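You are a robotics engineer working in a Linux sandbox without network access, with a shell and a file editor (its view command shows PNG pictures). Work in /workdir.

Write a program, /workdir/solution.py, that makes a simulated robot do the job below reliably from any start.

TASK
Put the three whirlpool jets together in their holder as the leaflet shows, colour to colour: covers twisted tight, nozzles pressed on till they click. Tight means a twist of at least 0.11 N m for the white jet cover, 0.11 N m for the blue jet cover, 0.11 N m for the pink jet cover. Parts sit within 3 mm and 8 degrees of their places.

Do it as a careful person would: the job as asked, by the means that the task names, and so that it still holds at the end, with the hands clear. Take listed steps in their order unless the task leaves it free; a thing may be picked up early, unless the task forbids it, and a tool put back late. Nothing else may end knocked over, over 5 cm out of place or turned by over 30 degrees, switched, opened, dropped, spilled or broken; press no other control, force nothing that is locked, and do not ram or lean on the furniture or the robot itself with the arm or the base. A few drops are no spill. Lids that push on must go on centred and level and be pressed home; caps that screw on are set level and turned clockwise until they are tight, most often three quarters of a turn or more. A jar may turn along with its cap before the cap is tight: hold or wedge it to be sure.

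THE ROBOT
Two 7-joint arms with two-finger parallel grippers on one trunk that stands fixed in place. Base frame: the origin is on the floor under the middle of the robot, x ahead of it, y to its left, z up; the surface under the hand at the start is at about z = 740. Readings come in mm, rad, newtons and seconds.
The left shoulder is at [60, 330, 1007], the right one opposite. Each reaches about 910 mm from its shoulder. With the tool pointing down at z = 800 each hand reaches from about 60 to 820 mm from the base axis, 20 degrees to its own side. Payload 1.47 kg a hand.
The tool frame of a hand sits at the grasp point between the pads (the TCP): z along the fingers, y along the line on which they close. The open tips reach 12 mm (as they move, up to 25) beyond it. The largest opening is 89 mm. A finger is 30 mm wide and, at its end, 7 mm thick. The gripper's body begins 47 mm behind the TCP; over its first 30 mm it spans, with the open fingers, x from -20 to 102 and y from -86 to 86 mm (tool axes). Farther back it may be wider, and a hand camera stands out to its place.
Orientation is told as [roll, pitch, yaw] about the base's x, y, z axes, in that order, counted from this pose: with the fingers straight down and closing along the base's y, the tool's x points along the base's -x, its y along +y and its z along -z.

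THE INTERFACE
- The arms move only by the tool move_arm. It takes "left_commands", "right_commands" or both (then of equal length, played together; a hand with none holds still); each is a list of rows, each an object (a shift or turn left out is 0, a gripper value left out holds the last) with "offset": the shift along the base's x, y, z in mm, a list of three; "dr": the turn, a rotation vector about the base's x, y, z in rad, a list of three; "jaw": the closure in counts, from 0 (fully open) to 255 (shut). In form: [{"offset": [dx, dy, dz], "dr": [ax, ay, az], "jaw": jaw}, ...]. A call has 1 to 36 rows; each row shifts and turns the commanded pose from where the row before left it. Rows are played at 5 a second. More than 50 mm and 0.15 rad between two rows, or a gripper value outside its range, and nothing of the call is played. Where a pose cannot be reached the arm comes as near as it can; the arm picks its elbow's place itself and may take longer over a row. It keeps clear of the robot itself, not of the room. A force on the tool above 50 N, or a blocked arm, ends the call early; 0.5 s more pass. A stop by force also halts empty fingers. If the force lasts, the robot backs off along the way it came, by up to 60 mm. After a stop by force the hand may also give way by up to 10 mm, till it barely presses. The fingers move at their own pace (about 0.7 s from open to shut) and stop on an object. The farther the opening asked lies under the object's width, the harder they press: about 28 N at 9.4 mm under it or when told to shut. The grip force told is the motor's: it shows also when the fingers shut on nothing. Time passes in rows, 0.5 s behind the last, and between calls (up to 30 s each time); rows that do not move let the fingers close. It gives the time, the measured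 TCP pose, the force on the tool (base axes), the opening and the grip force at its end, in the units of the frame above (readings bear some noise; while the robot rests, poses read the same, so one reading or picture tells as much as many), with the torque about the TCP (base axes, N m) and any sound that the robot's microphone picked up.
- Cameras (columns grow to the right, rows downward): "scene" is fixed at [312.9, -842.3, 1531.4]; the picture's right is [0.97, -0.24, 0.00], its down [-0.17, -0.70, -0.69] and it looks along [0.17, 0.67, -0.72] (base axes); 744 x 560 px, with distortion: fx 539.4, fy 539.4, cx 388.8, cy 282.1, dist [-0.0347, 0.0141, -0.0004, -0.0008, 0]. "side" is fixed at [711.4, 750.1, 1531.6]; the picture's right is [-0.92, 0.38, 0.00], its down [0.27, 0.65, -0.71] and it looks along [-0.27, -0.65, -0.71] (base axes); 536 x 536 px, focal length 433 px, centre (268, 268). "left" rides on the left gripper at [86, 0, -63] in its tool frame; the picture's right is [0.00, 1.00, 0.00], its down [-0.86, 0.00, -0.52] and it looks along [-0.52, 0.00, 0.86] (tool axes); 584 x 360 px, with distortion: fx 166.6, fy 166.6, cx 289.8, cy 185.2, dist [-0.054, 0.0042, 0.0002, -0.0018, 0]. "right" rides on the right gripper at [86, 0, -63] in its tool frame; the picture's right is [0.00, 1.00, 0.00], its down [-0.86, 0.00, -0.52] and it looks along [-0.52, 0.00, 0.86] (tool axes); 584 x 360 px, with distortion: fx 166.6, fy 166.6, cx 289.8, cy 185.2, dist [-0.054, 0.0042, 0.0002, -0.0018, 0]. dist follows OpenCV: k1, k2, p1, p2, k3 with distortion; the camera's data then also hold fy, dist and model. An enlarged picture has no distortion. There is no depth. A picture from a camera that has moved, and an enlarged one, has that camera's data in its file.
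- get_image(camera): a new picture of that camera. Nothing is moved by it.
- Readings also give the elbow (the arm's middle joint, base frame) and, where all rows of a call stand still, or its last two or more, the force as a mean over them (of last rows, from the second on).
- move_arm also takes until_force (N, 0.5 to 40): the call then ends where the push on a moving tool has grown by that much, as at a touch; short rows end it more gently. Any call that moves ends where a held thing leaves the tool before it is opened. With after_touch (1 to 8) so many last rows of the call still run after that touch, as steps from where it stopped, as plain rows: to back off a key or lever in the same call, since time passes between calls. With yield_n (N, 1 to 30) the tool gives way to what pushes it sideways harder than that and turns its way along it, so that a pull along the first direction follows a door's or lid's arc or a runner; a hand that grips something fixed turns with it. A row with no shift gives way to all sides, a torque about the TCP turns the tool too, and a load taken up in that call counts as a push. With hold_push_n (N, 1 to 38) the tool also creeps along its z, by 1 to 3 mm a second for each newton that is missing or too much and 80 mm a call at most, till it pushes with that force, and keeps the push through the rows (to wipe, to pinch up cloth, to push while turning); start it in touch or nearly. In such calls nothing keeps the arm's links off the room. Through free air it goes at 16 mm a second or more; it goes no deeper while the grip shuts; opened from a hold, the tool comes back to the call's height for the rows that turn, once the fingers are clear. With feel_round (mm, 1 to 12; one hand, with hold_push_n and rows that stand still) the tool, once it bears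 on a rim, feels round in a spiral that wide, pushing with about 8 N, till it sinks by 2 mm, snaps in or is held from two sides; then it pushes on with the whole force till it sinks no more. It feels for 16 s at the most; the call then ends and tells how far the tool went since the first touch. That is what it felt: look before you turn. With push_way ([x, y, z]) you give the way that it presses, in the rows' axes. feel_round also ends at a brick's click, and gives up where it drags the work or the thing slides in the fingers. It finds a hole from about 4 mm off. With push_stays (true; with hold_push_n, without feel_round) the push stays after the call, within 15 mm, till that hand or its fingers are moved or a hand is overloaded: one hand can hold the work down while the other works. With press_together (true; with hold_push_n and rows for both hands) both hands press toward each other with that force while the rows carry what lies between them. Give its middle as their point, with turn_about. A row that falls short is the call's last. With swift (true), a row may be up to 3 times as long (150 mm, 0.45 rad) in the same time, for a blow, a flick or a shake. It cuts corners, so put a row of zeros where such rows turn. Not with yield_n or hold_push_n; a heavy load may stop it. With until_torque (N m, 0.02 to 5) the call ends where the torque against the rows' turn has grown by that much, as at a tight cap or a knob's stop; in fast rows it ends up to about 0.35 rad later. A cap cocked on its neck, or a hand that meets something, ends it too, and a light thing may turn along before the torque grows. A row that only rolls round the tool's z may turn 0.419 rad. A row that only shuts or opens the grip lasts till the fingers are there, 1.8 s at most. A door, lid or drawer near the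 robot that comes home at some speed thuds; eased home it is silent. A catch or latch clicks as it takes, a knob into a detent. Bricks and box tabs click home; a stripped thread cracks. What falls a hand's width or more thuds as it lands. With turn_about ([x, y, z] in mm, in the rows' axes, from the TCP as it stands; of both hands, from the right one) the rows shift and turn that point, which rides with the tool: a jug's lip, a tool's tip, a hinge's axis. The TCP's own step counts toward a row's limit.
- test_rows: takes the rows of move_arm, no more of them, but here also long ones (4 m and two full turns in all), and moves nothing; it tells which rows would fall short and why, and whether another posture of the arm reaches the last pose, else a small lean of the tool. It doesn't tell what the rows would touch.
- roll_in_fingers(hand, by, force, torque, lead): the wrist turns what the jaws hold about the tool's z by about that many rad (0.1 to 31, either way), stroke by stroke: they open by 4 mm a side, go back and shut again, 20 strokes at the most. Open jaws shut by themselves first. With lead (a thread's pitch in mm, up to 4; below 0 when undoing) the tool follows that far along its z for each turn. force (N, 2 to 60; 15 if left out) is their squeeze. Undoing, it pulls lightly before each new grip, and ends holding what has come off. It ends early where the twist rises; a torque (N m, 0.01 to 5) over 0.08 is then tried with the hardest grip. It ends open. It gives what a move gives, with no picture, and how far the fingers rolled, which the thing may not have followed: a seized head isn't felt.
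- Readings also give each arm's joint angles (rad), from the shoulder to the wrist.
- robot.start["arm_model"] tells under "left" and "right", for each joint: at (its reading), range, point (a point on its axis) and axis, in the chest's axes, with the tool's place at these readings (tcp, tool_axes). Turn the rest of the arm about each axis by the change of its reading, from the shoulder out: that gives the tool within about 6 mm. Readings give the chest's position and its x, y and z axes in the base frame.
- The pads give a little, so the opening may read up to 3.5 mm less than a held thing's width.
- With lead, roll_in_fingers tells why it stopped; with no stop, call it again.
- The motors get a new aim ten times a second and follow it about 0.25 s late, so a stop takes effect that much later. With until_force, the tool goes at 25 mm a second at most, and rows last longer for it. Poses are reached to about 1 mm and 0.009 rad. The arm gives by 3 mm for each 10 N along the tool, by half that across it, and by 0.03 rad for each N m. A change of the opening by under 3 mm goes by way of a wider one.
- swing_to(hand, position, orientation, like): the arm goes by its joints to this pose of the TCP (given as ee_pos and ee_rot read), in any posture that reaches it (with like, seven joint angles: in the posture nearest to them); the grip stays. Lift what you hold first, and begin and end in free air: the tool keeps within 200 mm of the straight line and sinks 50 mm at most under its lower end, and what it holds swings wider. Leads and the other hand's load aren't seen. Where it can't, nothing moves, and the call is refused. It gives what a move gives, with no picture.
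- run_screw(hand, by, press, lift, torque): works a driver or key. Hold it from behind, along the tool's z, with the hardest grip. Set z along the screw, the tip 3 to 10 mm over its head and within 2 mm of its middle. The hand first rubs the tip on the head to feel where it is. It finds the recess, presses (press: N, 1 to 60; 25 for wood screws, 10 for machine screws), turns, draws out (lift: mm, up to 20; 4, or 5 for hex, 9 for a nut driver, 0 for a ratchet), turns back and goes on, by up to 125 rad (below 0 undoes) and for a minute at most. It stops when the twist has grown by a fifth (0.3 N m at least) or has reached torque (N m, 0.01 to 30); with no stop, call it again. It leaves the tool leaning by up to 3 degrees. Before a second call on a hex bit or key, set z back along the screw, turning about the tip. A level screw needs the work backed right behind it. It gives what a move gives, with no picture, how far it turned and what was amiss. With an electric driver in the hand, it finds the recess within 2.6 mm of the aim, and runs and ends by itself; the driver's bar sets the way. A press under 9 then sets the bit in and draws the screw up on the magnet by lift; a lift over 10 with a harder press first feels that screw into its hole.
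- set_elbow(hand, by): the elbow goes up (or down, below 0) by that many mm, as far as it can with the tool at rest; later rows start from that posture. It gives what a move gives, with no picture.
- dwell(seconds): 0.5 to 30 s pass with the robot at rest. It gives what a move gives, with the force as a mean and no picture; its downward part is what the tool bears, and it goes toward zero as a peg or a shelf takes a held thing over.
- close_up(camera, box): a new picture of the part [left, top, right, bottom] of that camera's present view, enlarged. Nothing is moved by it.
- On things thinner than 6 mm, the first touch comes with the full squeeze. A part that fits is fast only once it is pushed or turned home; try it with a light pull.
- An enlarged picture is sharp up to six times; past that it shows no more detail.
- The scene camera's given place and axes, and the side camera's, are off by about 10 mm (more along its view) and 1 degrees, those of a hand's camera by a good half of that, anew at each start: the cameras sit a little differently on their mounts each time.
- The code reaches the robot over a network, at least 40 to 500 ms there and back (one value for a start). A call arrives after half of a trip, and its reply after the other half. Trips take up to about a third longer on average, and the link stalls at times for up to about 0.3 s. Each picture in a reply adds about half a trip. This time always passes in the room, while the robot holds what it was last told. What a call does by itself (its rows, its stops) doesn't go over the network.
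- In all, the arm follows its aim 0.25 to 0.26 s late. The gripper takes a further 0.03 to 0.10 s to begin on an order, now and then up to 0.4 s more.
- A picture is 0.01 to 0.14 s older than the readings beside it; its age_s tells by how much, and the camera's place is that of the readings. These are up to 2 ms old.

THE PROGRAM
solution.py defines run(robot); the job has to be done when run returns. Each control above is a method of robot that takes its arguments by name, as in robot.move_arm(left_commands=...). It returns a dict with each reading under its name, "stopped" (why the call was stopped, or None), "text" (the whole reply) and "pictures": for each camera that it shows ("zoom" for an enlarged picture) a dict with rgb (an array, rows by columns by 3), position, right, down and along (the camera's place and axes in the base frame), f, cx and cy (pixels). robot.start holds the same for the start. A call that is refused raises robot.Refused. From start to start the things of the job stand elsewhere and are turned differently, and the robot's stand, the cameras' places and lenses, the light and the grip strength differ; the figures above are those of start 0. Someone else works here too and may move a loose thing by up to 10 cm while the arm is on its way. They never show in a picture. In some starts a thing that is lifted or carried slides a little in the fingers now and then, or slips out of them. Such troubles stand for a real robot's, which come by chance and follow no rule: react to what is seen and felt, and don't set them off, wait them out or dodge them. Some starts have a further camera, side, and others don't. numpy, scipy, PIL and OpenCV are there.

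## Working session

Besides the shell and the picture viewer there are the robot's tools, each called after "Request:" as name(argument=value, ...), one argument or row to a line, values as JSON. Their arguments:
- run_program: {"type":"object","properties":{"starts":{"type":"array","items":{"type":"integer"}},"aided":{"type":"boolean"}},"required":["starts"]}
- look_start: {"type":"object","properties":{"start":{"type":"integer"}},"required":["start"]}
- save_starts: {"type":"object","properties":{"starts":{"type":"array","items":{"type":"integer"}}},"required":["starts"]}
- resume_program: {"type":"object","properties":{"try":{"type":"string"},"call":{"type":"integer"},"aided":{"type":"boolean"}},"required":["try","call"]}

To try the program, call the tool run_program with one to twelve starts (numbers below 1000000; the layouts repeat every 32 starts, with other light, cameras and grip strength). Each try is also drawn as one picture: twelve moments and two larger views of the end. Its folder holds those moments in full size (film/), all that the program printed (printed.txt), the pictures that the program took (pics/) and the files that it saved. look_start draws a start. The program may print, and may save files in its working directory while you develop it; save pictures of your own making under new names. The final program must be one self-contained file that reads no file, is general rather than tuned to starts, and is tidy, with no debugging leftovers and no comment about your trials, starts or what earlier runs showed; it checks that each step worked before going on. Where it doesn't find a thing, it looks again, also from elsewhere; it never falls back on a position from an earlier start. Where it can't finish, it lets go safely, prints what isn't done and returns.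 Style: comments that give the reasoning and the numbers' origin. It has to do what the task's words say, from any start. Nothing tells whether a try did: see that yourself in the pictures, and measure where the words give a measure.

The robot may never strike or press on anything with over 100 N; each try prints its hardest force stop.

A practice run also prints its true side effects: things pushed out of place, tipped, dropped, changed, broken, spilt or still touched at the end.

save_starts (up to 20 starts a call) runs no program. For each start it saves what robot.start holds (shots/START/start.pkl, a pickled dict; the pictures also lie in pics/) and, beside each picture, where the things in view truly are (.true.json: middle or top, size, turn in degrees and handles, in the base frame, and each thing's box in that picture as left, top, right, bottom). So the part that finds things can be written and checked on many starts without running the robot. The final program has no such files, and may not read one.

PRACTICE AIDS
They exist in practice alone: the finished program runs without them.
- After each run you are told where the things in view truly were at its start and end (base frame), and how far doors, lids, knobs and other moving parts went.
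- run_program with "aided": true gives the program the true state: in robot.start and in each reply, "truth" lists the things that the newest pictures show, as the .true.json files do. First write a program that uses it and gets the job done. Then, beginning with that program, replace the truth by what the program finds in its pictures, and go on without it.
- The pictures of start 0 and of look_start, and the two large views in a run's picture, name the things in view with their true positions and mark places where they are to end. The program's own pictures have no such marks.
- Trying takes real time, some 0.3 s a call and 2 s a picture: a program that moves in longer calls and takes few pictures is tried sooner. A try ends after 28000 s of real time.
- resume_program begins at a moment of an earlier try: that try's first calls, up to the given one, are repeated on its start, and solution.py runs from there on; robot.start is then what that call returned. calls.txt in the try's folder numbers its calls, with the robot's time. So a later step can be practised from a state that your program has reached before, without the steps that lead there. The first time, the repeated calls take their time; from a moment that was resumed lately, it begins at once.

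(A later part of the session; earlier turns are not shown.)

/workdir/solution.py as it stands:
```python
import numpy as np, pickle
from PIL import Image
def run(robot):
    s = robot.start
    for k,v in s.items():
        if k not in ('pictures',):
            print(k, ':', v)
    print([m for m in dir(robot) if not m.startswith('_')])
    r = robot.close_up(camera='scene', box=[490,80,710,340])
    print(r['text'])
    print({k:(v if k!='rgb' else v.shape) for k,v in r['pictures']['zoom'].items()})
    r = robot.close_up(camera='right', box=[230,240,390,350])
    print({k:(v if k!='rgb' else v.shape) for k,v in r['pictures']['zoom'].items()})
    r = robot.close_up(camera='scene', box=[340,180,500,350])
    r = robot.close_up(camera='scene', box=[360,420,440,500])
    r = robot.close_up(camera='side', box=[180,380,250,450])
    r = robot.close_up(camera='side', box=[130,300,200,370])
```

View /workdir/work/m0.png

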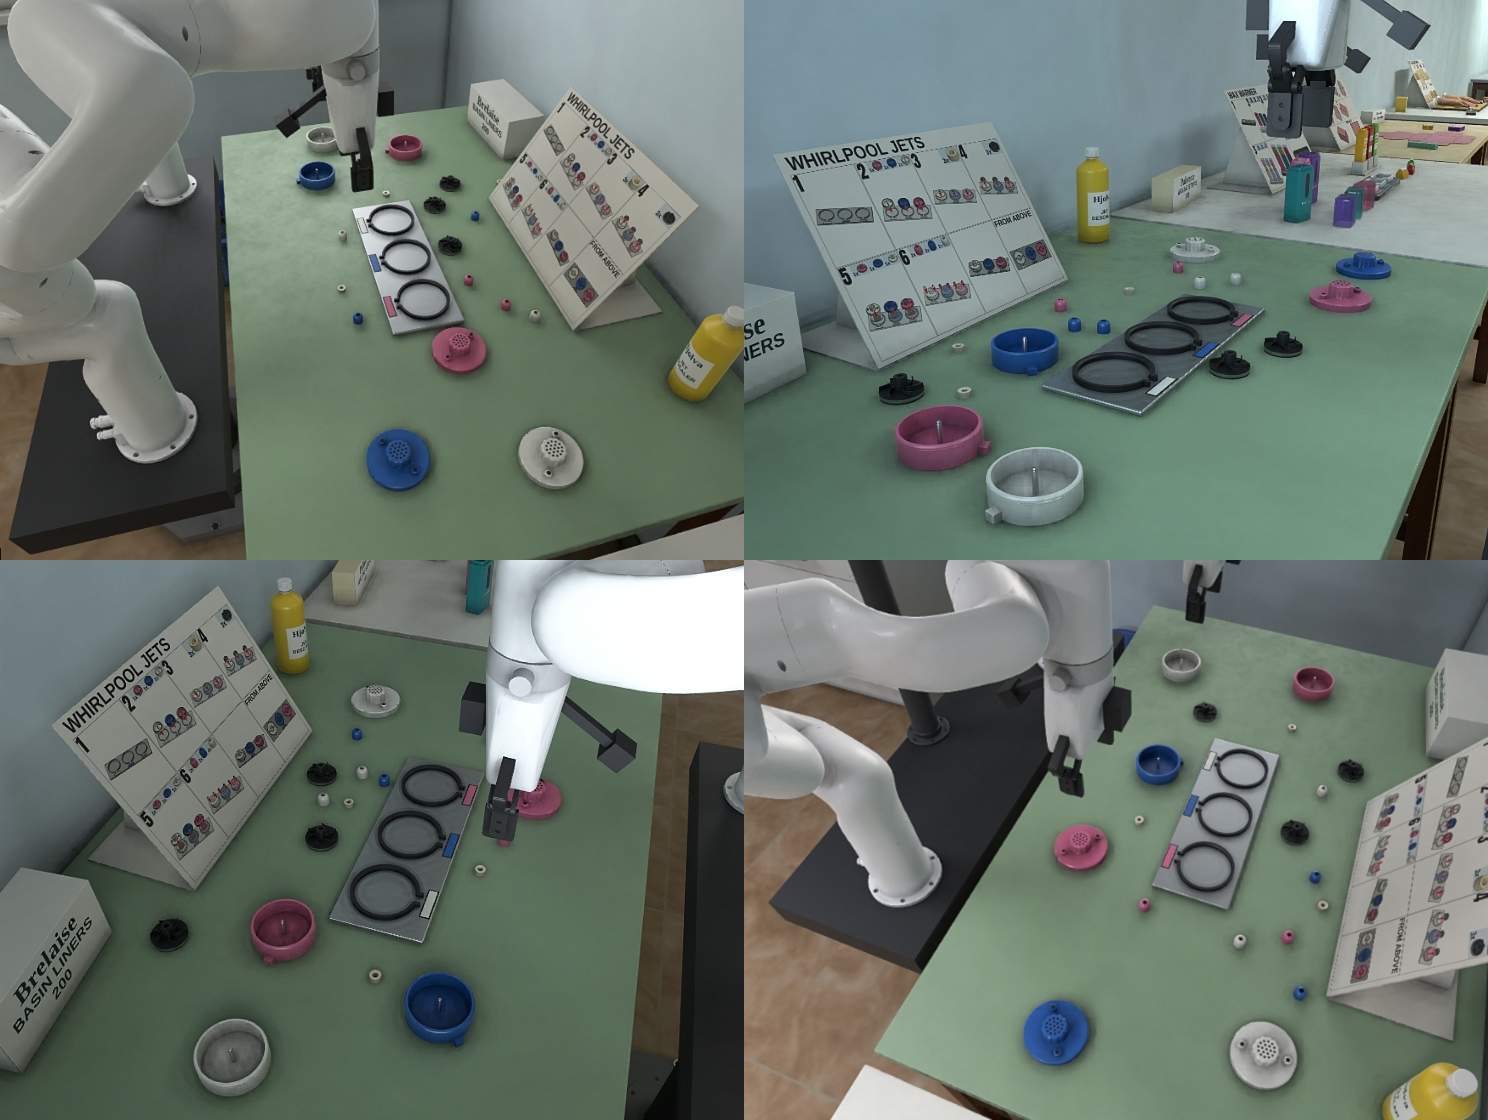

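View /workdir/work/m4.png

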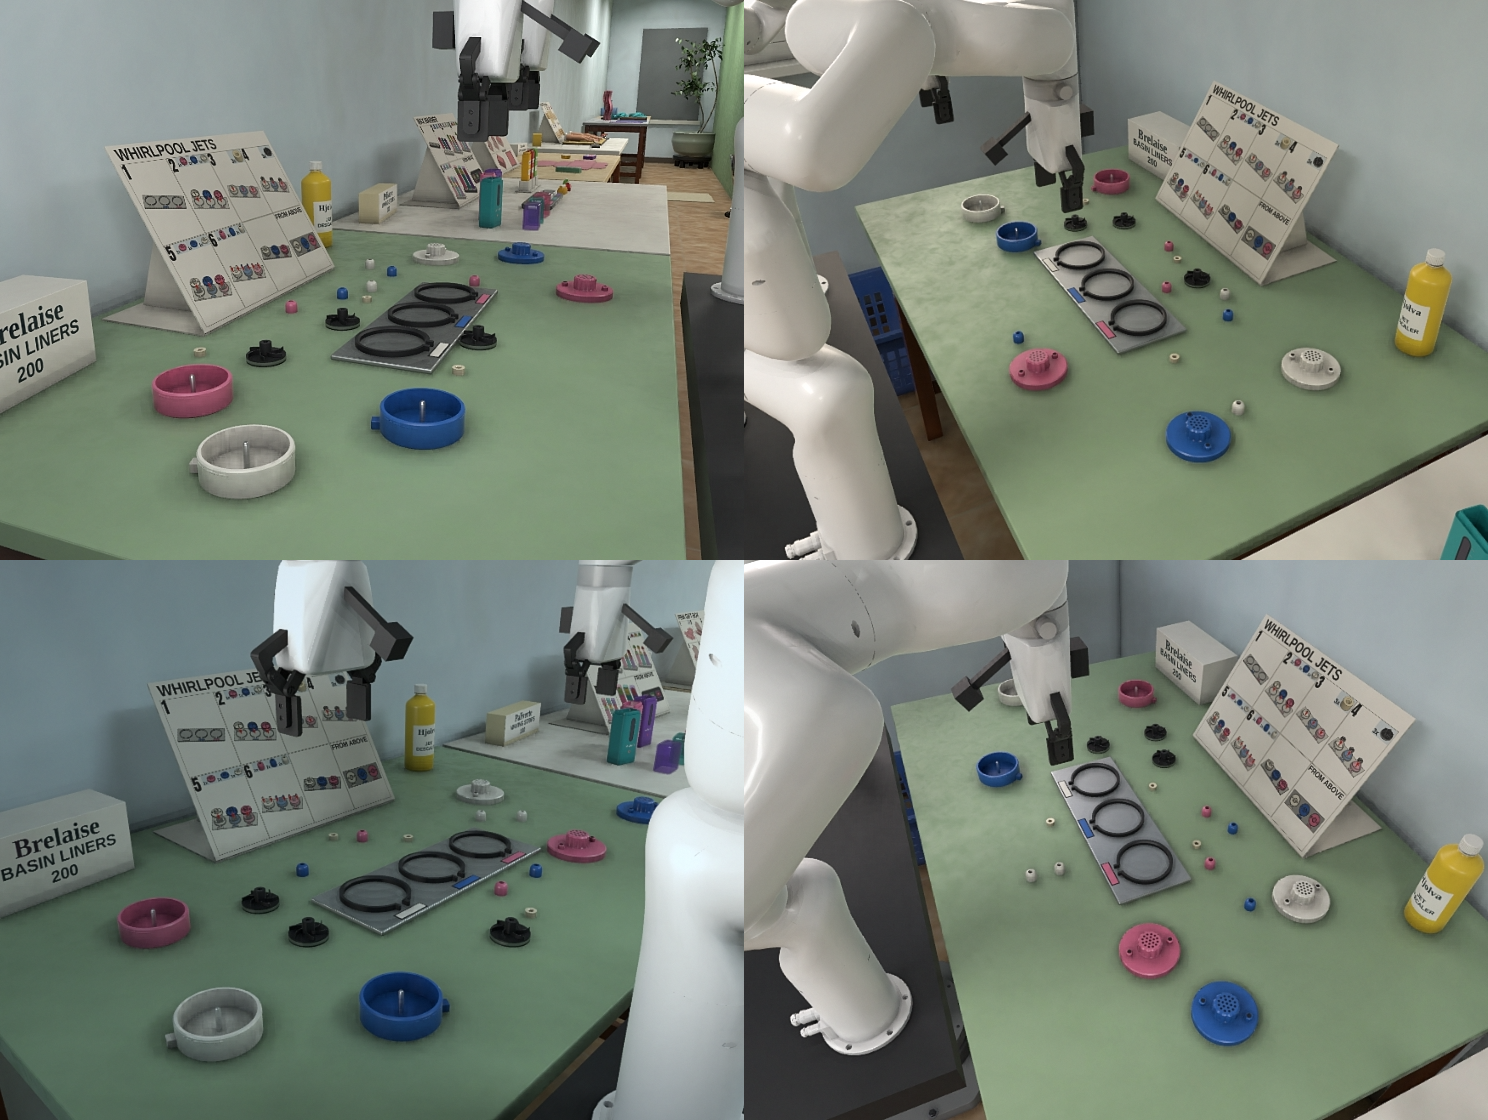

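```bash
cd /workdir; python3 - <<'EOF'
import json, glob, numpy as np
from collections import defaultdict
D=defaultdict(list)
for k in range(16):
    T=json.load(open(f'shots/{k}/pics/000_scene.true.json'))
    if k==0: print(T.keys())
    for t in T['things']:
        D[t['name']].append(t['centre']+t['size']+[t['tilt']]+t['foot_top_z'])
    print(k,len(T['things']), [ (t['name'][:6]+t['name'][-3:],int(t['centre'][0]),int(t['centre'][1])) for t in T['things'] if 'bush' in t['name'] or 'nozz' in t['name'] or 'imp' in t['name']])
for n,v in D.items():
    v=np.array(v); print(n,len(v),v.min(0),v.max(0))
EOF
```

```text
dict_keys(['time_s', 'things'])
0 16 [('ceramiush', 564, 181), ('impelller', 725, 182), ('ceramiush', 846, 159), ('impelller', 663, 110), ('ceramiush', 403, -103), ('impelller', 653, -34), ('white zle', 743, -265), ('white zle', 434, 52), ('blue nzle', 418, -189), ('blue nzle', 739, 46)]
1 16 [('ceramiush', 829, 104), ('impelller', 450, -118), ('ceramiush', 749, -216), ('impelller', 487, -22), ('ceramiush', 730, 200), ('impelller', 797, 236), ('white zle', 662, -303), ('white zle', 618, -352), ('blue nzle', 736, -39), ('blue nzle', 695, -53)]
2 16 [('ceramiush', 478, -15), ('impelller', 862, 238), ('ceramiush', 567, 213), ('impelller', 792, -152), ('ceramiush', 720, -97), ('impelller', 732, -6), ('white zle', 763, -90), ('white zle', 725, -176), ('blue nzle', 682, -168), ('blue nzle', 772, -278)]
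3 16 [('ceramiush', 618, 282), ('impelller', 431, 262), ('ceramiush', 403, -67), ('impelller', 682, 9), ('ceramiush', 761, -127), ('impelller', 755, 203), ('white zle', 646, -244), ('white zle', 711, 127), ('blue nzle', 757, -296), ('blue nzle', 737, -75)]
4 16 [('ceramiush', 668, -68), ('impelller', 446, 62), ('ceramiush', 443, 173), ('impelller', 655, 57), ('ceramiush', 782, 238), ('impelller', 691, 220), ('white zle', 748, -279), ('white zle', 685, -131), ('blue nzle', 714, -71), ('blue nzle', 688, -241)]
5 16 [('ceramiush', 602, -199), ('impelller', 652, 312), ('ceramiush', 718, 400), ('impelller', 767, -11), ('ceramiush', 771, 72), ('impelller', 751, 267), ('white zle', 623, -355), ('white zle', 783, -84), ('blue nzle', 749, -144), ('blue nzle', 389, -19)]
6 16 [('ceramiush', 366, 60), ('impelller', 541, 307), ('ceramiush', 665, -26), ('impelller', 353, 128), ('ceramiush', 762, 58), ('impelller', 656, 296), ('white zle', 634, -195), ('white zle', 579, -248), ('blue nzle', 691, 189), ('blue nzle', 430, -57)]
7 16 [('ceramiush', 426, -54), ('impelller', 741, 136), ('ceramiush', 660, -219), ('impelller', 601, 144), ('ceramiush', 655, -35), ('impelller', 716, 40), ('white zle', 405, -177), ('white zle', 353, -173), ('blue nzle', 676, -382), ('blue nzle', 743, -211)]
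8 16 [('ceramiush', 346, 262), ('impelller', 650, 89), ('ceramiush', 717, -27), ('impelller', 652, 210), ('ceramiush', 702, -89), ('impelller', 746, 129), ('white zle', 802, -295), ('white zle', 653, -248), ('blue nzle', 506, -206), ('blue nzle', 617, -307)]
9 16 [('ceramiush', 648, -105), ('impelller', 673, 274), ('ceramiush', 653, -197), ('impelller', 374, -18), ('ceramiush', 789, 317), ('impelller', 840, 255), ('white zle', 849, -334), ('white zle', 740, -154), ('blue nzle', 716, 77), ('blue nzle', 645, 17)]
10 16 [('ceramiush', 674, -115), ('impelller', 782, 244), ('ceramiush', 759, -255), ('impelller', 736, -28), ('ceramiush', 410, -9), ('impelller', 722, 101), ('white zle', 448, -343), ('white zle', 415, -88), ('blue nzle', 421, -135), ('blue nzle', 437, -239)]
11 16 [('ceramiush', 446, -44), ('impelller', 695, 187), ('ceramiush', 707, -36), ('impelller', 747, 299), ('ceramiush', 331, 55), ('impelller', 740, 92), ('white zle', 765, -105), ('white zle', 649, -168), ('blue nzle', 414, -91), ('blue nzle', 370, -40)]
12 16 [('ceramiush', 382, 109), ('impelller', 713, -57), ('ceramiush', 509, -249), ('impelller', 685, 81), ('ceramiush', 677, 198), ('impelller', 751, 272), ('white zle', 689, 22), ('white zle', 771, 195), ('blue nzle', 819, -209), ('blue nzle', 711, -202)]
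13 16 [('ceramiush', 692, -24), ('impelller', 572, 296), ('ceramiush', 744, -21), ('impelller', 639, 214), ('ceramiush', 774, -125), ('impelller', 457, 120), ('white zle', 722, -253), ('white zle', 718, 121), ('blue nzle', 431, -80), ('blue nzle', 829, -101)]
14 16 [('ceramiush', 724, -92), ('impelller', 690, 211), ('ceramiush', 771, -147), ('impelller', 707, 130), ('ceramiush', 391, 14), ('impelller', 770, 251), ('white zle', 702, -139), ('white zle', 708, -249), ('blue nzle', 466, 37), ('blue nzle', 435, -69)]
15 16 [('ceramiush', 724, 2), ('impelller', 761, 301), ('ceramiush', 652, -113), ('impelller', 740, 91), ('ceramiush', 643, 154), ('impelller', 726, 387), ('white zle', 664, -64), ('white zle', 615, -199), ('blue nzle', 650, 279), ('blue nzle', 678, 47)]
white jet housing 16 [335. 324. 756.  88.  97.  32.   0. 740. 772.] [707. 547. 756.  88.  97.  32.   0. 740. 772.]
ceramic bush 48 [ 331. -255.  744.   16.   16.    8.    0.  740.  748.] [846. 400. 744.  16.  16.   8.   0. 740. 748.]
impeller 48 [ 353. -152.  752.   52.   52.   25.    0.  740.  765.] [862. 387. 752.  52.  52.  25.   0. 740. 765.]
blue jet housing 16 [342.  75. 756.  88.  97.  32.   0. 740. 772.] [729. 374. 756.  88.  97.  32.   0. 740. 772.]
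pink jet housing 16 [571. 190. 756.  88.  97.  32.   0. 740. 772.] [842. 491. 756.  88.  97.  32.   0. 740. 772.]
white jet cover 16 [ 602. -533.  756.   98.   98.   32.    0.  740.  772.] [ 800. -238.  756.   98.   98.   32.    0.  740.  772.]
white nozzle 32 [ 353. -355.  749.   19.   19.   18.    0.  740.  757.] [849. 195. 749.  19.  19.  18.   0. 740. 757.]
blue jet cover 16 [ 366. -570.  756.   98.   98.   32.    0.  740.  772.] [ 608. -375.  756.   98.   98.   32.    0.  740.  772.]
blue nozzle 32 [ 370. -382.  749.   19.   19.   18.    0.  740.  757.] [829. 279. 749.  19.  19.  18.   0. 740. 757.]
pink jet cover 16 [ 327. -472.  756.   98.   98.   32.    0.  740.  772.] [ 578. -108.  756.   98.   98.   32.    0.  740.  772.]
```

Request:
look_start(
  start=3,
)

```text
clock: 0.0
left_ee_pos: [419.3, 196.0, 1052.1]
left_ee_rot: [0.0, 0.0, -0.002]
left_contact_force: [-0.5, 0.7, 0.4]
left_moment: [-0.01, -0.03, -0.01]
left_finger_gap: 88.6
left_grasp_force: 0.1
left_joint angles: [0.672, -0.339, -0.267, 2.126, -0.091, 1.346, -2.702]
left_elbow: [28.9, 370.6, 1299.1]
right_ee_pos: [395.2, -240.8, 1076.8]
right_ee_rot: [0.0, 0.0, 0.0]
right_contact_force: [0.7, 0.2, 0.2]
right_moment: [-0.01, 0.01, -0.03]
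right_finger_gap: 88.9
right_grasp_force: 0.1
right_joint angles: [1.33, -0.689, -0.745, 2.128, -0.447, 1.56, -2.424]
right_elbow: [56.4, -488.9, 1258.2]
chest position: [-0.0, 0.0, 1007.0]
chest axes: [[1.0, -0.0004, 0.0], [0.0004, 1.0, 0.0], [0.0, 0.0, 1.0]]
pictures: runs/003_start3/pics/000_scene.png, runs/003_start3/pics/000_right.png, runs/003_start3/pics/000_left.png, runs/003_start3/pics/000_side.png
```

View /workdir/runs/003_start3/pics/000_scene.png

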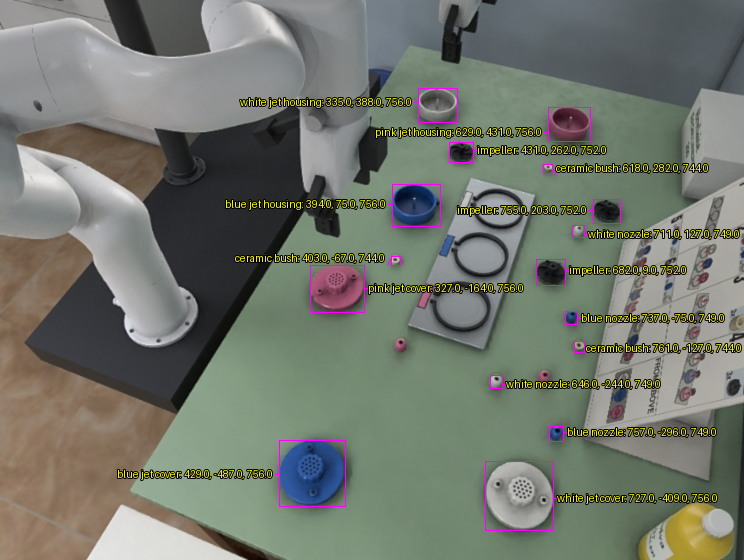

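View /workdir/runs/002_start0/film.png

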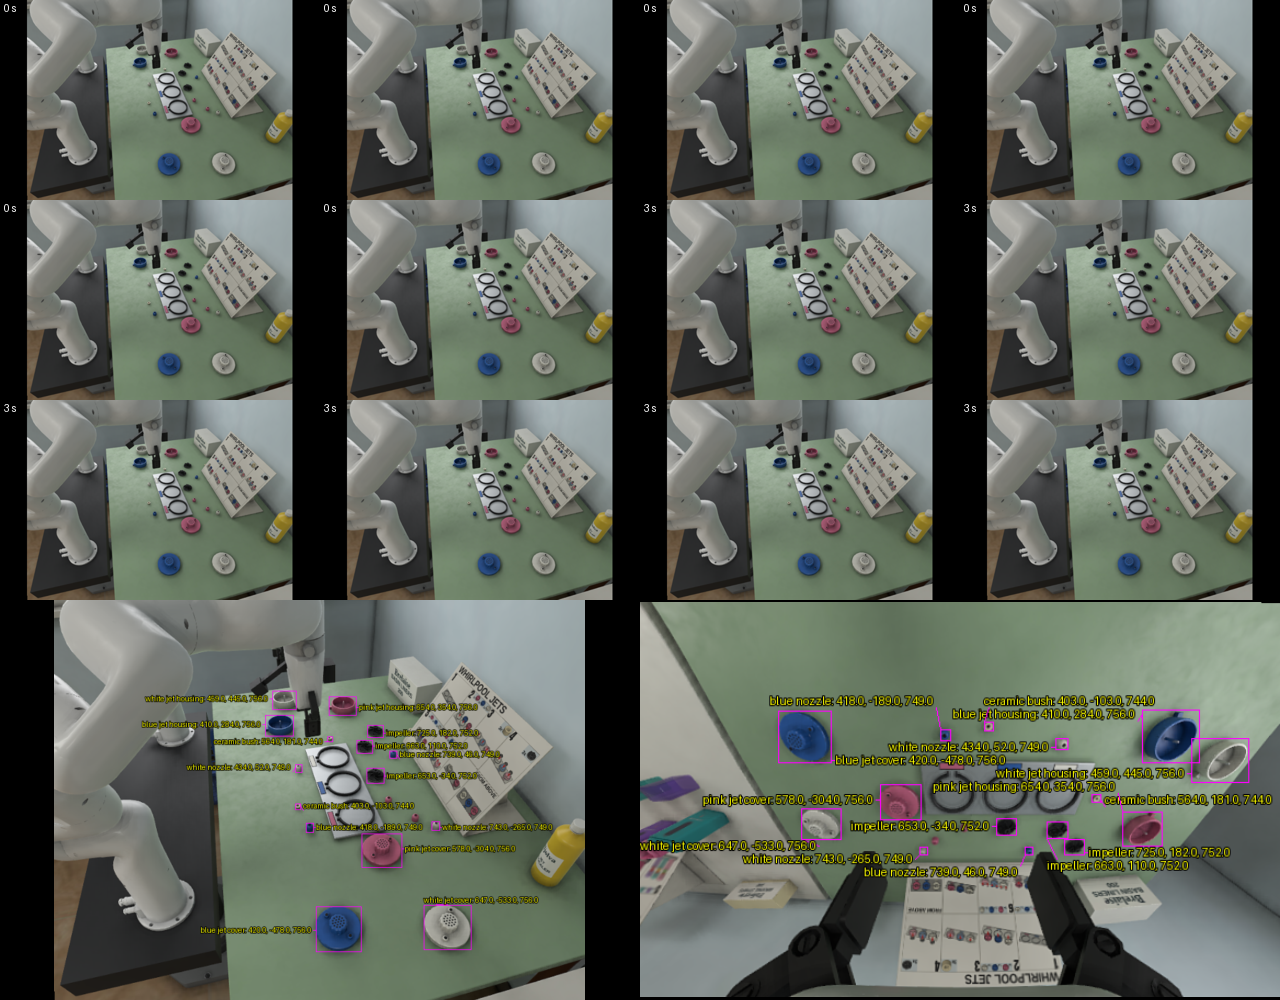

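```bash
cd /workdir; cat > work/base.py <<'EOF'
import numpy as np, pickle, time, json
from scipy.spatial.transform import Rotation as Rot
DOWN = np.diag([-1.0, 1.0, -1.0])
def rotz(a): return Rot.from_rotvec([0,0,a]).as_matrix()
def roty(a): return Rot.from_rotvec([0,a,0]).as_matrix()
def tool(yaw, lean=0.0): return rotz(yaw) @ roty(-lean) @ DOWN
class X:
    def __init__(s, robot):
        s.r = robot; s.last = robot.start; s.log=[]
    def pose(s, h):
        return np.array(s.last[h+'_ee_pos'],float), Rot.from_euler('xyz', s.last[h+'_ee_rot']).as_matrix() @ DOWN
    def call(s, name, **k):
        t=time.time()
        r = getattr(s.r, name)(**k)
        if 'left_ee_pos' in r: s.last = r
        s.log.append((name,k,{a:b for a,b in r.items() if a!='pictures'}, list(r.get('pictures',{}))))
        s.dt=time.time()-t
        return r
    def go(s, h, p, R=None, jaw=None, step=40, hold=0, **k):
        p0,R0 = s.pose(h)
        p = np.array(p,float)
        rv = Rot.from_matrix(R@R0.T).as_rotvec() if R is not None else np.zeros(3)
        n = int(max(1,np.ceil(np.linalg.norm(p-p0)/step),np.ceil(np.linalg.norm(rv)/0.14)))
        rows=[dict(offset=list((p-p0)/n), dr=list(rv/n)) for _ in range(n)]+[dict(offset=[0,0,0]) for _ in range(hold)]
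        if jaw is not None:
            for w in rows: w['jaw']=jaw
        r = s.call('move_arm', **{h+'_commands':rows}, **k)
        print('go',h,np.round(p,1),'->',r[h+'_ee_pos'],r[h+'_ee_rot'],'F',r[h+'_contact_force'],'gap',r[h+'_finger_gap'],r[h+'_grasp_force'],'stop',r['stopped'],'clk',r['clock'],list(r.get('pictures',{})),'%.1fs'%s.dt)
        return r
    def zoom(s, h, P, half):
        p,R = s.pose(h)
        c = p+R@np.array([86,0,-63.]); ax = R@np.array([[0,1,0],[-0.8563,0,-0.5164],[-0.5164,0,0.8563]]).T
        q = ax.T@(np.array(P)-c); u = q[:2]/q[2]; r2=u@u; u=u*(1-0.054*r2+0.0042*r2*r2)*166.6+[289.8,185.2]
        w = max(half/q[2]*166.6, 30)
        box=[u[0]-w*1.62,u[1]-w,u[0]+w*1.62,u[1]+w]
        box=[int(round(v)) for v in np.clip(box,0,[584,360,584,360])]
        r = s.call('close_up', camera=h, box=box)
        print('zoom',box,r['text'],'%.1fs'%s.dt)
        return r
    def save(s): pickle.dump(s.log, open('log.pkl','wb'))
EOF
cat work/base.py > solution.py; cat >> solution.py <<'EOF'
def run(robot):
    x = X(robot)
    r = x.go('right',[620,-120,950],tool(-0.1,0.3))
    print(r['text']); print(r.keys())
    x.call('get_image',camera='right')
    for P in ([850,100,830],[850,0,830],[850,-100,830],[850,-190,830],[900,100,930],[900,0,930],[900,-100,930],[900,-190,930]):
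        x.zoom('right',P,55)
    x.go('right',[450,-300,950],tool(-0.3))
    x.go('left',[540,60,850],tool(0))
    x.call('get_image',camera='left')
    x.zoom('left',[520,60,750],70)
    x.zoom('left',[470,60,750],20)
    x.go('left',[430,284,850],tool(0.2))
    x.zoom('left',[410,284,760],55)
    x.go('left',[580,181,810],tool(0.0))
    x.zoom('left',[564,181,744],20)
    x.go('left',[680,110,820],tool(0.0))
    x.zoom('left',[663,110,750],35)
    r=x.call('test_rows',left_commands=[dict(offset=[166,49,-50])])
    print(r)
    r=x.call('test_rows',left_commands=[dict(offset=[0,0,0],dr=[0,0,-1.0])])
    print(r)
    x.go('right',[440,-478,850],tool(-0.6))
    x.zoom('right',[420,-478,760],55)
    x.go('right',[440,-189,810],tool(0))
    x.zoom('right',[418,-189,750],20)
    r=x.call('dwell',seconds=1); print(r['text'])
    x.save()
EOF
```

```text
(no output)
```

Request:
run_program(
  starts=[0],
)

```text
start 0: the program ran to its end; ended at 29 s after 28 calls; force stops 0; side effects: none; picture: runs/004_start0/film.png
truly, at the start (base frame, mm): white jet housing middle [459.0, 445.0, 756.0], turned 57.0 degrees; ceramic bush middle [564.0, 181.0, 744.0], turned -5.0 degrees; impeller middle [725.0, 182.0, 752.0], turned -102.0 degrees; blue jet housing middle [410.0, 284.0, 756.0], turned -88.0 degrees; ceramic bush middle [846.0, 159.0, 744.0], turned -105.0 degrees; impeller middle [663.0, 110.0, 752.0], turned 0.0 degrees; pink jet housing middle [654.0, 354.0, 756.0], turned -103.0 degrees; ceramic bush middle [403.0, -103.0, 744.0], turned 85.0 degrees; impeller middle [653.0, -34.0, 752.0], turned -134.0 degrees; white jet cover middle [647.0, -533.0, 756.0], turned -125.0 degrees; white nozzle middle [743.0, -265.0, 749.0], turned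 -133.0 degrees; white nozzle middle [434.0, 52.0, 749.0], turned 46.0 degrees; blue jet cover middle [420.0, -478.0, 756.0], turned 122.0 degrees; blue nozzle middle [418.0, -189.0, 749.0], turned 35.0 degrees; blue nozzle middle [739.0, 46.0, 749.0], turned -12.0 degrees; pink jet cover middle [578.0, -304.0, 756.0], turned 33.0 degrees
truly, at the end (base frame, mm): white jet housing middle [459.0, 445.0, 756.0], turned 57.0 degrees; ceramic bush middle [564.0, 181.0, 744.0], turned -5.0 degrees; impeller middle [725.0, 182.0, 752.0], turned -102.0 degrees; blue jet housing middle [410.0, 284.0, 756.0], turned -88.0 degrees; ceramic bush middle [846.0, 159.0, 744.0], turned -105.0 degrees; impeller middle [663.0, 110.0, 752.0], turned 0.0 degrees; pink jet housing middle [654.0, 354.0, 756.0], turned -103.0 degrees; ceramic bush middle [403.0, -103.0, 744.0], turned 85.0 degrees; impeller middle [653.0, -34.0, 752.0], turned -134.0 degrees; white jet cover middle [647.0, -533.0, 756.0], turned -125.0 degrees; white nozzle middle [743.0, -265.0, 749.0], turned -133.0 degrees; white nozzle middle [434.0, 52.0, 749.0], turned 46.0 degrees; blue jet cover middle [420.0, -478.0, 756.0], turned 122.0 degrees; blue nozzle middle [418.0, -189.0, 749.0], turned 35.0 degrees; blue nozzle middle [739.0, 46.0, 749.0], turned -12.0 degrees; pink jet cover middle [578.0, -304.0, 756.0], turned 33.0 degrees
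.004, 0.199] F [0.1, 0.2, -0.8] gap 88.9 0.1 stop None clk 15.3 [] 2.0s
zoom [204, 108, 383, 219] 3.14 times; it has an f, cx and cy of its own 1.2s
go left [580. 181. 810.] -> [579.8, 181.3, 810.1] [0.002, -0.005, 0.002] F [0.3, 0.1, 0.1] gap 88.9 0.0 stop None clk 18.3 [] 1.5s
zoom [241, 147, 338, 207] 5.95 times; it has an f, cx and cy of its own 1.4s
go left [680. 110. 820.] -> [681.2, 109.8, 818.7] [-0.004, 0.002, 0.002] F [-0.2, 0.1, -0.2] gap 88.9 0.0 stop None clk 20.6 [] 1.5s
zoom [227, 135, 354, 214] 4.49 times; it has an f, cx and cy of its own 1.2s
{'stopped': None, 'text': 'left hand would fall short: row 1 (row 1: the arm is stretched; short by 98.0 mm and 0.0 rad; no clear posture reaches the last pose from here)', 'left hand would fall short': 'row 1 (row 1: the arm is stretched; short by 98.0 mm and 0.0 rad; no clear posture reaches the last pose from here)', 'pictures': {}}
{'stopped': None, 'text': 'left hand would fall short: row 1 (row 1: joint 7 at its end (1 is at the shoulder); short by 0.0 mm and 0.209 rad; another posture of the arm reaches the last pose)', 'left hand would fall short': 'row 1 (row 1: joint 7 at its end (1 is at the shoulder); short by 0.0 mm and 0.209 rad; another posture of the arm reaches the last pose)', 'pictures': {}}
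go right [ 440. -478.  850.] -> [440.1, -478.6, 851.0] [-0.002, 0.001, -0.601] F [-0.8, 1.0, -0.1] gap 89.0 0.0 stop None clk 23.6 [] 1.4s
zoom [191, 110, 368, 220] 3.18 times; it has an f, cx and cy of its own 1.6s
go right [ 440. -189.  810.] -> [439.4, -188.3, 809.0] [-0.002, -0.002, -0.002] F [0.5, -0.4, 1.1] gap 89.0 0.0 stop None clk 26.7 [] 2.4s
zoom [240, 146, 338, 206] 5.91 times; it has an f, cx and cy of its own 1.2s
clock: 29.0
left_ee_pos: [680.7, 110.1, 819.1]
left_ee_rot: [-0.004, 0.0, 0.002]
left_contact_force: [-0.6, 0.5, -0.7]
left_mean force: [0.05, 0.15, 0.11]
left_moment: [0.02, 0.0, 0.03]
left_finger_gap: 88.9
left_grasp_force: 0.0
left_joint angles: [0.501, 0.822, -0.243, 1.292, 0.208, 1.052, -2.908]
left_elbow: [282.7, 219.4, 1169.2]
right_ee_pos: [439.3, -188.2, 809.0]
right_ee_rot: [-0.002, -0.003, -0.003]
right_contact_force: [-0.3, 0.3, 0.3]
right_mean force: [-0.01, -0.03, -0.12]
right_moment: [-0.01, 0.0, 0.01]
right_finger_gap: 89.0
right_grasp_force: 0.0
right_joint angles: [2.114, -0.377, -1.778, 2.447, -0.597, 0.702, -2.342]
right_elbow: [166.6, -404.8, 1274.4]
chest position: [-0.0, -0.0, 1007.1]
chest axes: [[1.0, 0.0, 0.0], [0.0, 1.0, 0.0], [0.0, 0.0, 1.0]]
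```

```bash
cd /workdir; d=$(ls -d runs/* | tail -1); echo $d; ls $d $d/pics | head -120 | tr '\n' ' '; cat $d/printed.txt | cut -c1-400
```

```text
runs/004_start0
runs/004_start0: calls.txt film film.png log.pkl pics printed.txt solution.py  runs/004_start0/pics: 000_left.json 000_left.png 000_right.json 000_right.png 000_scene.json 000_scene.png 000_side.json 000_side.png 002_right.json 002_right.png 003_zoom.json 003_zoom.png 004_zoom.json 004_zoom.png 005_zoom.json 005_zoom.png 006_zoom.json 006_zoom.png 007_zoom.json 007_zoom.png 008_zoom.json 008_zoom.png 009_zoom.json 009_zoom.png 011_zoom.json 011_zoom.png 015_left.json 015_left.png 016_zoom.json 016_zoom.png 017_zoom.json 017_zoom.png 019_zoom.json 019_zoom.png 022_zoom.json 022_zoom.png 024_zoom.json 024_zoom.png 029_zoom.json 029_zoom.png 031_zoom.json 031_zoom.png go right [ 620. -120.  950.] -> [621.1, -120.8, 950.8] [-0.002, -0.297, -0.102] F [0.7, -0.4, 1.0] gap 89.0 0.0 stop None clk 1.9 [] 1.5s
clock: 1.9
left_ee_pos: [426.3, 180.5, 1036.8]
left_ee_rot: [0.0, 0.0, 0.0]
left_contact_force: [0.5, -0.2, 0.6]
left_moment: [-0.01, -0.06, 0.01]
left_finger_gap: 88.9
left_grasp_force: 0.1
left_joint angles: [0.684, -0.293, -0.258, 2.131, -0.077, 1.295, -2.686]
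left_elbow: [41.0, 361.4, 1301.5]
right_ee_pos: [621.1, -120.8, 950.8]
right_ee_rot: [-0.002, -0.297, -0.102]
right_contact_force: [0.7, -0.4, 1.0]
right_moment: [-0.02, 0.03, 0.01]
right_finger_gap: 89.0
right_grasp_force: 0.0
right_joint angles: [1.276, 0.449, -1.004, 1.831, 0.333, 0.81, -2.871]
right_elbow: [145.2, -198.0, 1260.0]
right joints allow a turn about the tool's z of: [6.283, -0.349]
chest position: [-0.0, -0.0, 1007.1]
chest axes: [[1.0, 0.0, 0.0], [0.0, 1.0, 0.0], [0.0, 0.0, 1.0]]
dict_keys(['stopped', 'text', 'clock', 'left_ee_pos', 'left_ee_rot', 'left_contact_force', 'left_moment', 'left_finger_gap', 'left_grasp_force', 'left_joint angles', 'left_elbow', 'right_ee_pos', 'right_ee_rot', 'right_contact_force', 'right_moment', 'right_finger_gap', 'right_grasp_force', 'right_joint angles', 'right_elbow', "right joints allow a turn about the tool's z of", 'chest position', 'c
zoom [360, 198, 457, 258] 5.34 times; it has an f, cx and cy of its own 0.9s
zoom [311, 201, 408, 261] 5.68 times; it has an f, cx and cy of its own 0.8s
zoom [262, 204, 360, 264] 5.81 times; it has an f, cx and cy of its own 0.8s
zoom [220, 206, 317, 266] 5.83 times; it has an f, cx and cy of its own 0.8s
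zoom [370, 257, 469, 318] 4.82 times; it has an f, cx and cy of its own 0.8s
zoom [319, 261, 416, 321] 5.18 times; it has an f, cx and cy of its own 0.9s
zoom [266, 263, 364, 323] 5.42 times; it has an f, cx and cy of its own 1.0s
zoom [221, 263, 318, 323] 5.48 times; it has an f, cx and cy of its own 1.0s
go right [ 450. -300.  950.] -> [448.8, -298.7, 948.4] [0.005, -0.012, -0.295] F [0.0, -0.1, 0.0] gap 89.0 0.1 stop None clk 8.0 [] 1.5s
go left [540.  60. 850.] -> [539.2, 59.4, 851.2] [0.0, 0.0, 0.0] F [-0.4, 0.0, -0.2] gap 88.9 0.1 stop None clk 11.0 [] 1.7s
zoom [182, 92, 398, 226] 2.58 times; it has an f, cx and cy of its own 0.9s
zoom [242, 78, 339, 138] 5.70 times; it has an f, cx and cy of its own 0.8s
go left [430. 284. 850.] -> [430.0, 284.3, 849.9] [-0.002, 0.004, 0.199] F [0.1, 0.2, -0.8] gap 88.9 0.1 stop None clk 15.3 [] 2.0s
zoom [204, 108, 383, 219] 3.14 times; it has an f, cx and cy of its own 1.2s
go left [580. 181. 810.] -> [579.8, 181.3, 810.1] [0.002, -0.005, 0.002] F [0.3, 0.1, 0.1] gap 88.9 0.0 stop None clk 18.3 [] 1.5s
zoom [241, 147, 338, 207] 5.95 times; it has an f, cx and cy of its own 1.4s
go left [680. 110. 820.] -> [681.2, 109.8, 818.7] [-0.004, 0.002, 0.002] F [-0.2, 0.1, -0.2] gap 88.9 0.0 stop None clk 20.6 [] 1.5s
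zoom [227, 135, 354, 214] 4.49 times; it has an f, cx and cy of its own 1.2s
{'stopped': None, 'text': 'left hand would fall short: row 1 (row 1: the arm is stretched; short by 98.0 mm and 0.0 rad; no clear posture reaches the last pose from here)', 'left hand would fall short': 'row 1 (row 1: the arm is stretched; short by 98.0 mm and 0.0 rad; no clear posture reaches the last pose from here)', 'pictures': {}}
{'stopped': None, 'text': 'left hand would fall short: row 1 (row 1: joint 7 at its end (1 is at the shoulder); short by 0.0 mm and 0.209 rad; another posture of the arm reaches the last pose)', 'left hand would fall short': 'row 1 (row 1: joint 7 at its end (1 is at the shoulder); short by 0.0 mm and 0.209 rad; another posture of the arm reaches the last pose)', 'pictures': {}}
go right [ 440. -478.  850.] -> [440.1, -478.6, 851.0] [-0.002, 0.001, -0.601] F [-0.8, 1.0, -0.1] gap 89.0 0.0 stop None clk 23.6 [] 1.4s
zoom [191, 110, 368, 220] 3.18 times; it has an f, cx and cy of its own 1.6s
go right [ 440. -189.  810.] -> [439.4, -188.3, 809.0] [-0.002, -0.002, -0.002] F [0.5, -0.4, 1.1] gap 89.0 0.0 stop None clk 26.7 [] 2.4s
zoom [240, 146, 338, 206] 5.91 times; it has an f, cx and cy of its own 1.2s
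clock: 29.0
left_ee_pos: [680.7, 110.1, 819.1]
left_ee_rot: [-0.004, 0.0, 0.002]
left_contact_force: [-0.6, 0.5, -0.7]
left_mean force: [0.05, 0.15, 0.11]
left_moment: [0.02, 0.0, 0.03]
left_finger_gap: 88.9
left_grasp_force: 0.0
left_joint angles: [0.501, 0.822, -0.243, 1.292, 0.208, 1.052, -2.908]
left_elbow: [282.7, 219.4, 1169.2]
right_ee_pos: [439.3, -188.2, 809.0]
right_ee_rot: [-0.002, -0.003, -0.003]
right_contact_force: [-0.3, 0.3, 0.3]
right_mean force: [-0.01, -0.03, -0.12]
right_moment: [-0.01, 0.0, 0.01]
right_finger_gap: 89.0
right_grasp_force: 0.0
right_joint angles: [2.114, -0.377, -1.778, 2.447, -0.597, 0.702, -2.342]
right_elbow: [166.6, -404.8, 1274.4]
chest position: [-0.0, -0.0, 1007.1]
chest axes: [[1.0, 0.0, 0.0], [0.0, 1.0, 0.0], [0.0, 0.0, 1.0]]
```

```bash
cd /workdir; cat > work/mont.py <<'EOF'
import sys
from PIL import Image
# usage: mont.py out cols [r180] files...
out=sys.argv[1]; cols=int(sys.argv[2]); fs=sys.argv[3:]
rot=False; sc=1.0
if fs[0]=='r180': rot=True; fs=fs[1:]
if fs[0].startswith('s='): sc=float(fs[0][2:]); fs=fs[1:]
ims=[Image.open(f).convert('RGB') for f in fs]
if rot: ims=[i.rotate(180) for i in ims]
if sc!=1: ims=[i.resize((int(i.width*sc),int(i.height*sc)),Image.LANCZOS) for i in ims]
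w=max(i.width for i in ims); h=max(i.height for i in ims)
W=Image.new('RGB',(w*cols,h*((len(ims)+cols-1)//cols)))
for k,i in enumerate(ims): W.paste(i,(w*(k%cols),h*(k//cols)))
W.save(out)
EOF
p=runs/004_start0/pics; python3 work/mont.py work/a.png 2 r180 $p/007_zoom.png $p/008_zoom.png $p/009_zoom.png $p/011_zoom.png $p/003_zoom.png $p/004_zoom.png $p/005_zoom.png $p/006_zoom.png;  python3 work/mont.py work/b.png 2 $p/015_left.png $p/016_zoom.png $p/017_zoom.png $p/019_zoom.png $p/022_zoom.png $p/024_zoom.png $p/029_zoom.png $p/031_zoom.png; cat $p/019_zoom.json
```

```text
{"position": [346.4, 267.6, 912.7], "right": [-0.1978, 0.9803, 0.0006], "down": [0.8416, 0.1695, 0.5128], "along": [0.5026, 0.1019, -0.8585], "f": 523.8, "cx": 278.4, "cy": 250.6, "age_s": 0.031}
```

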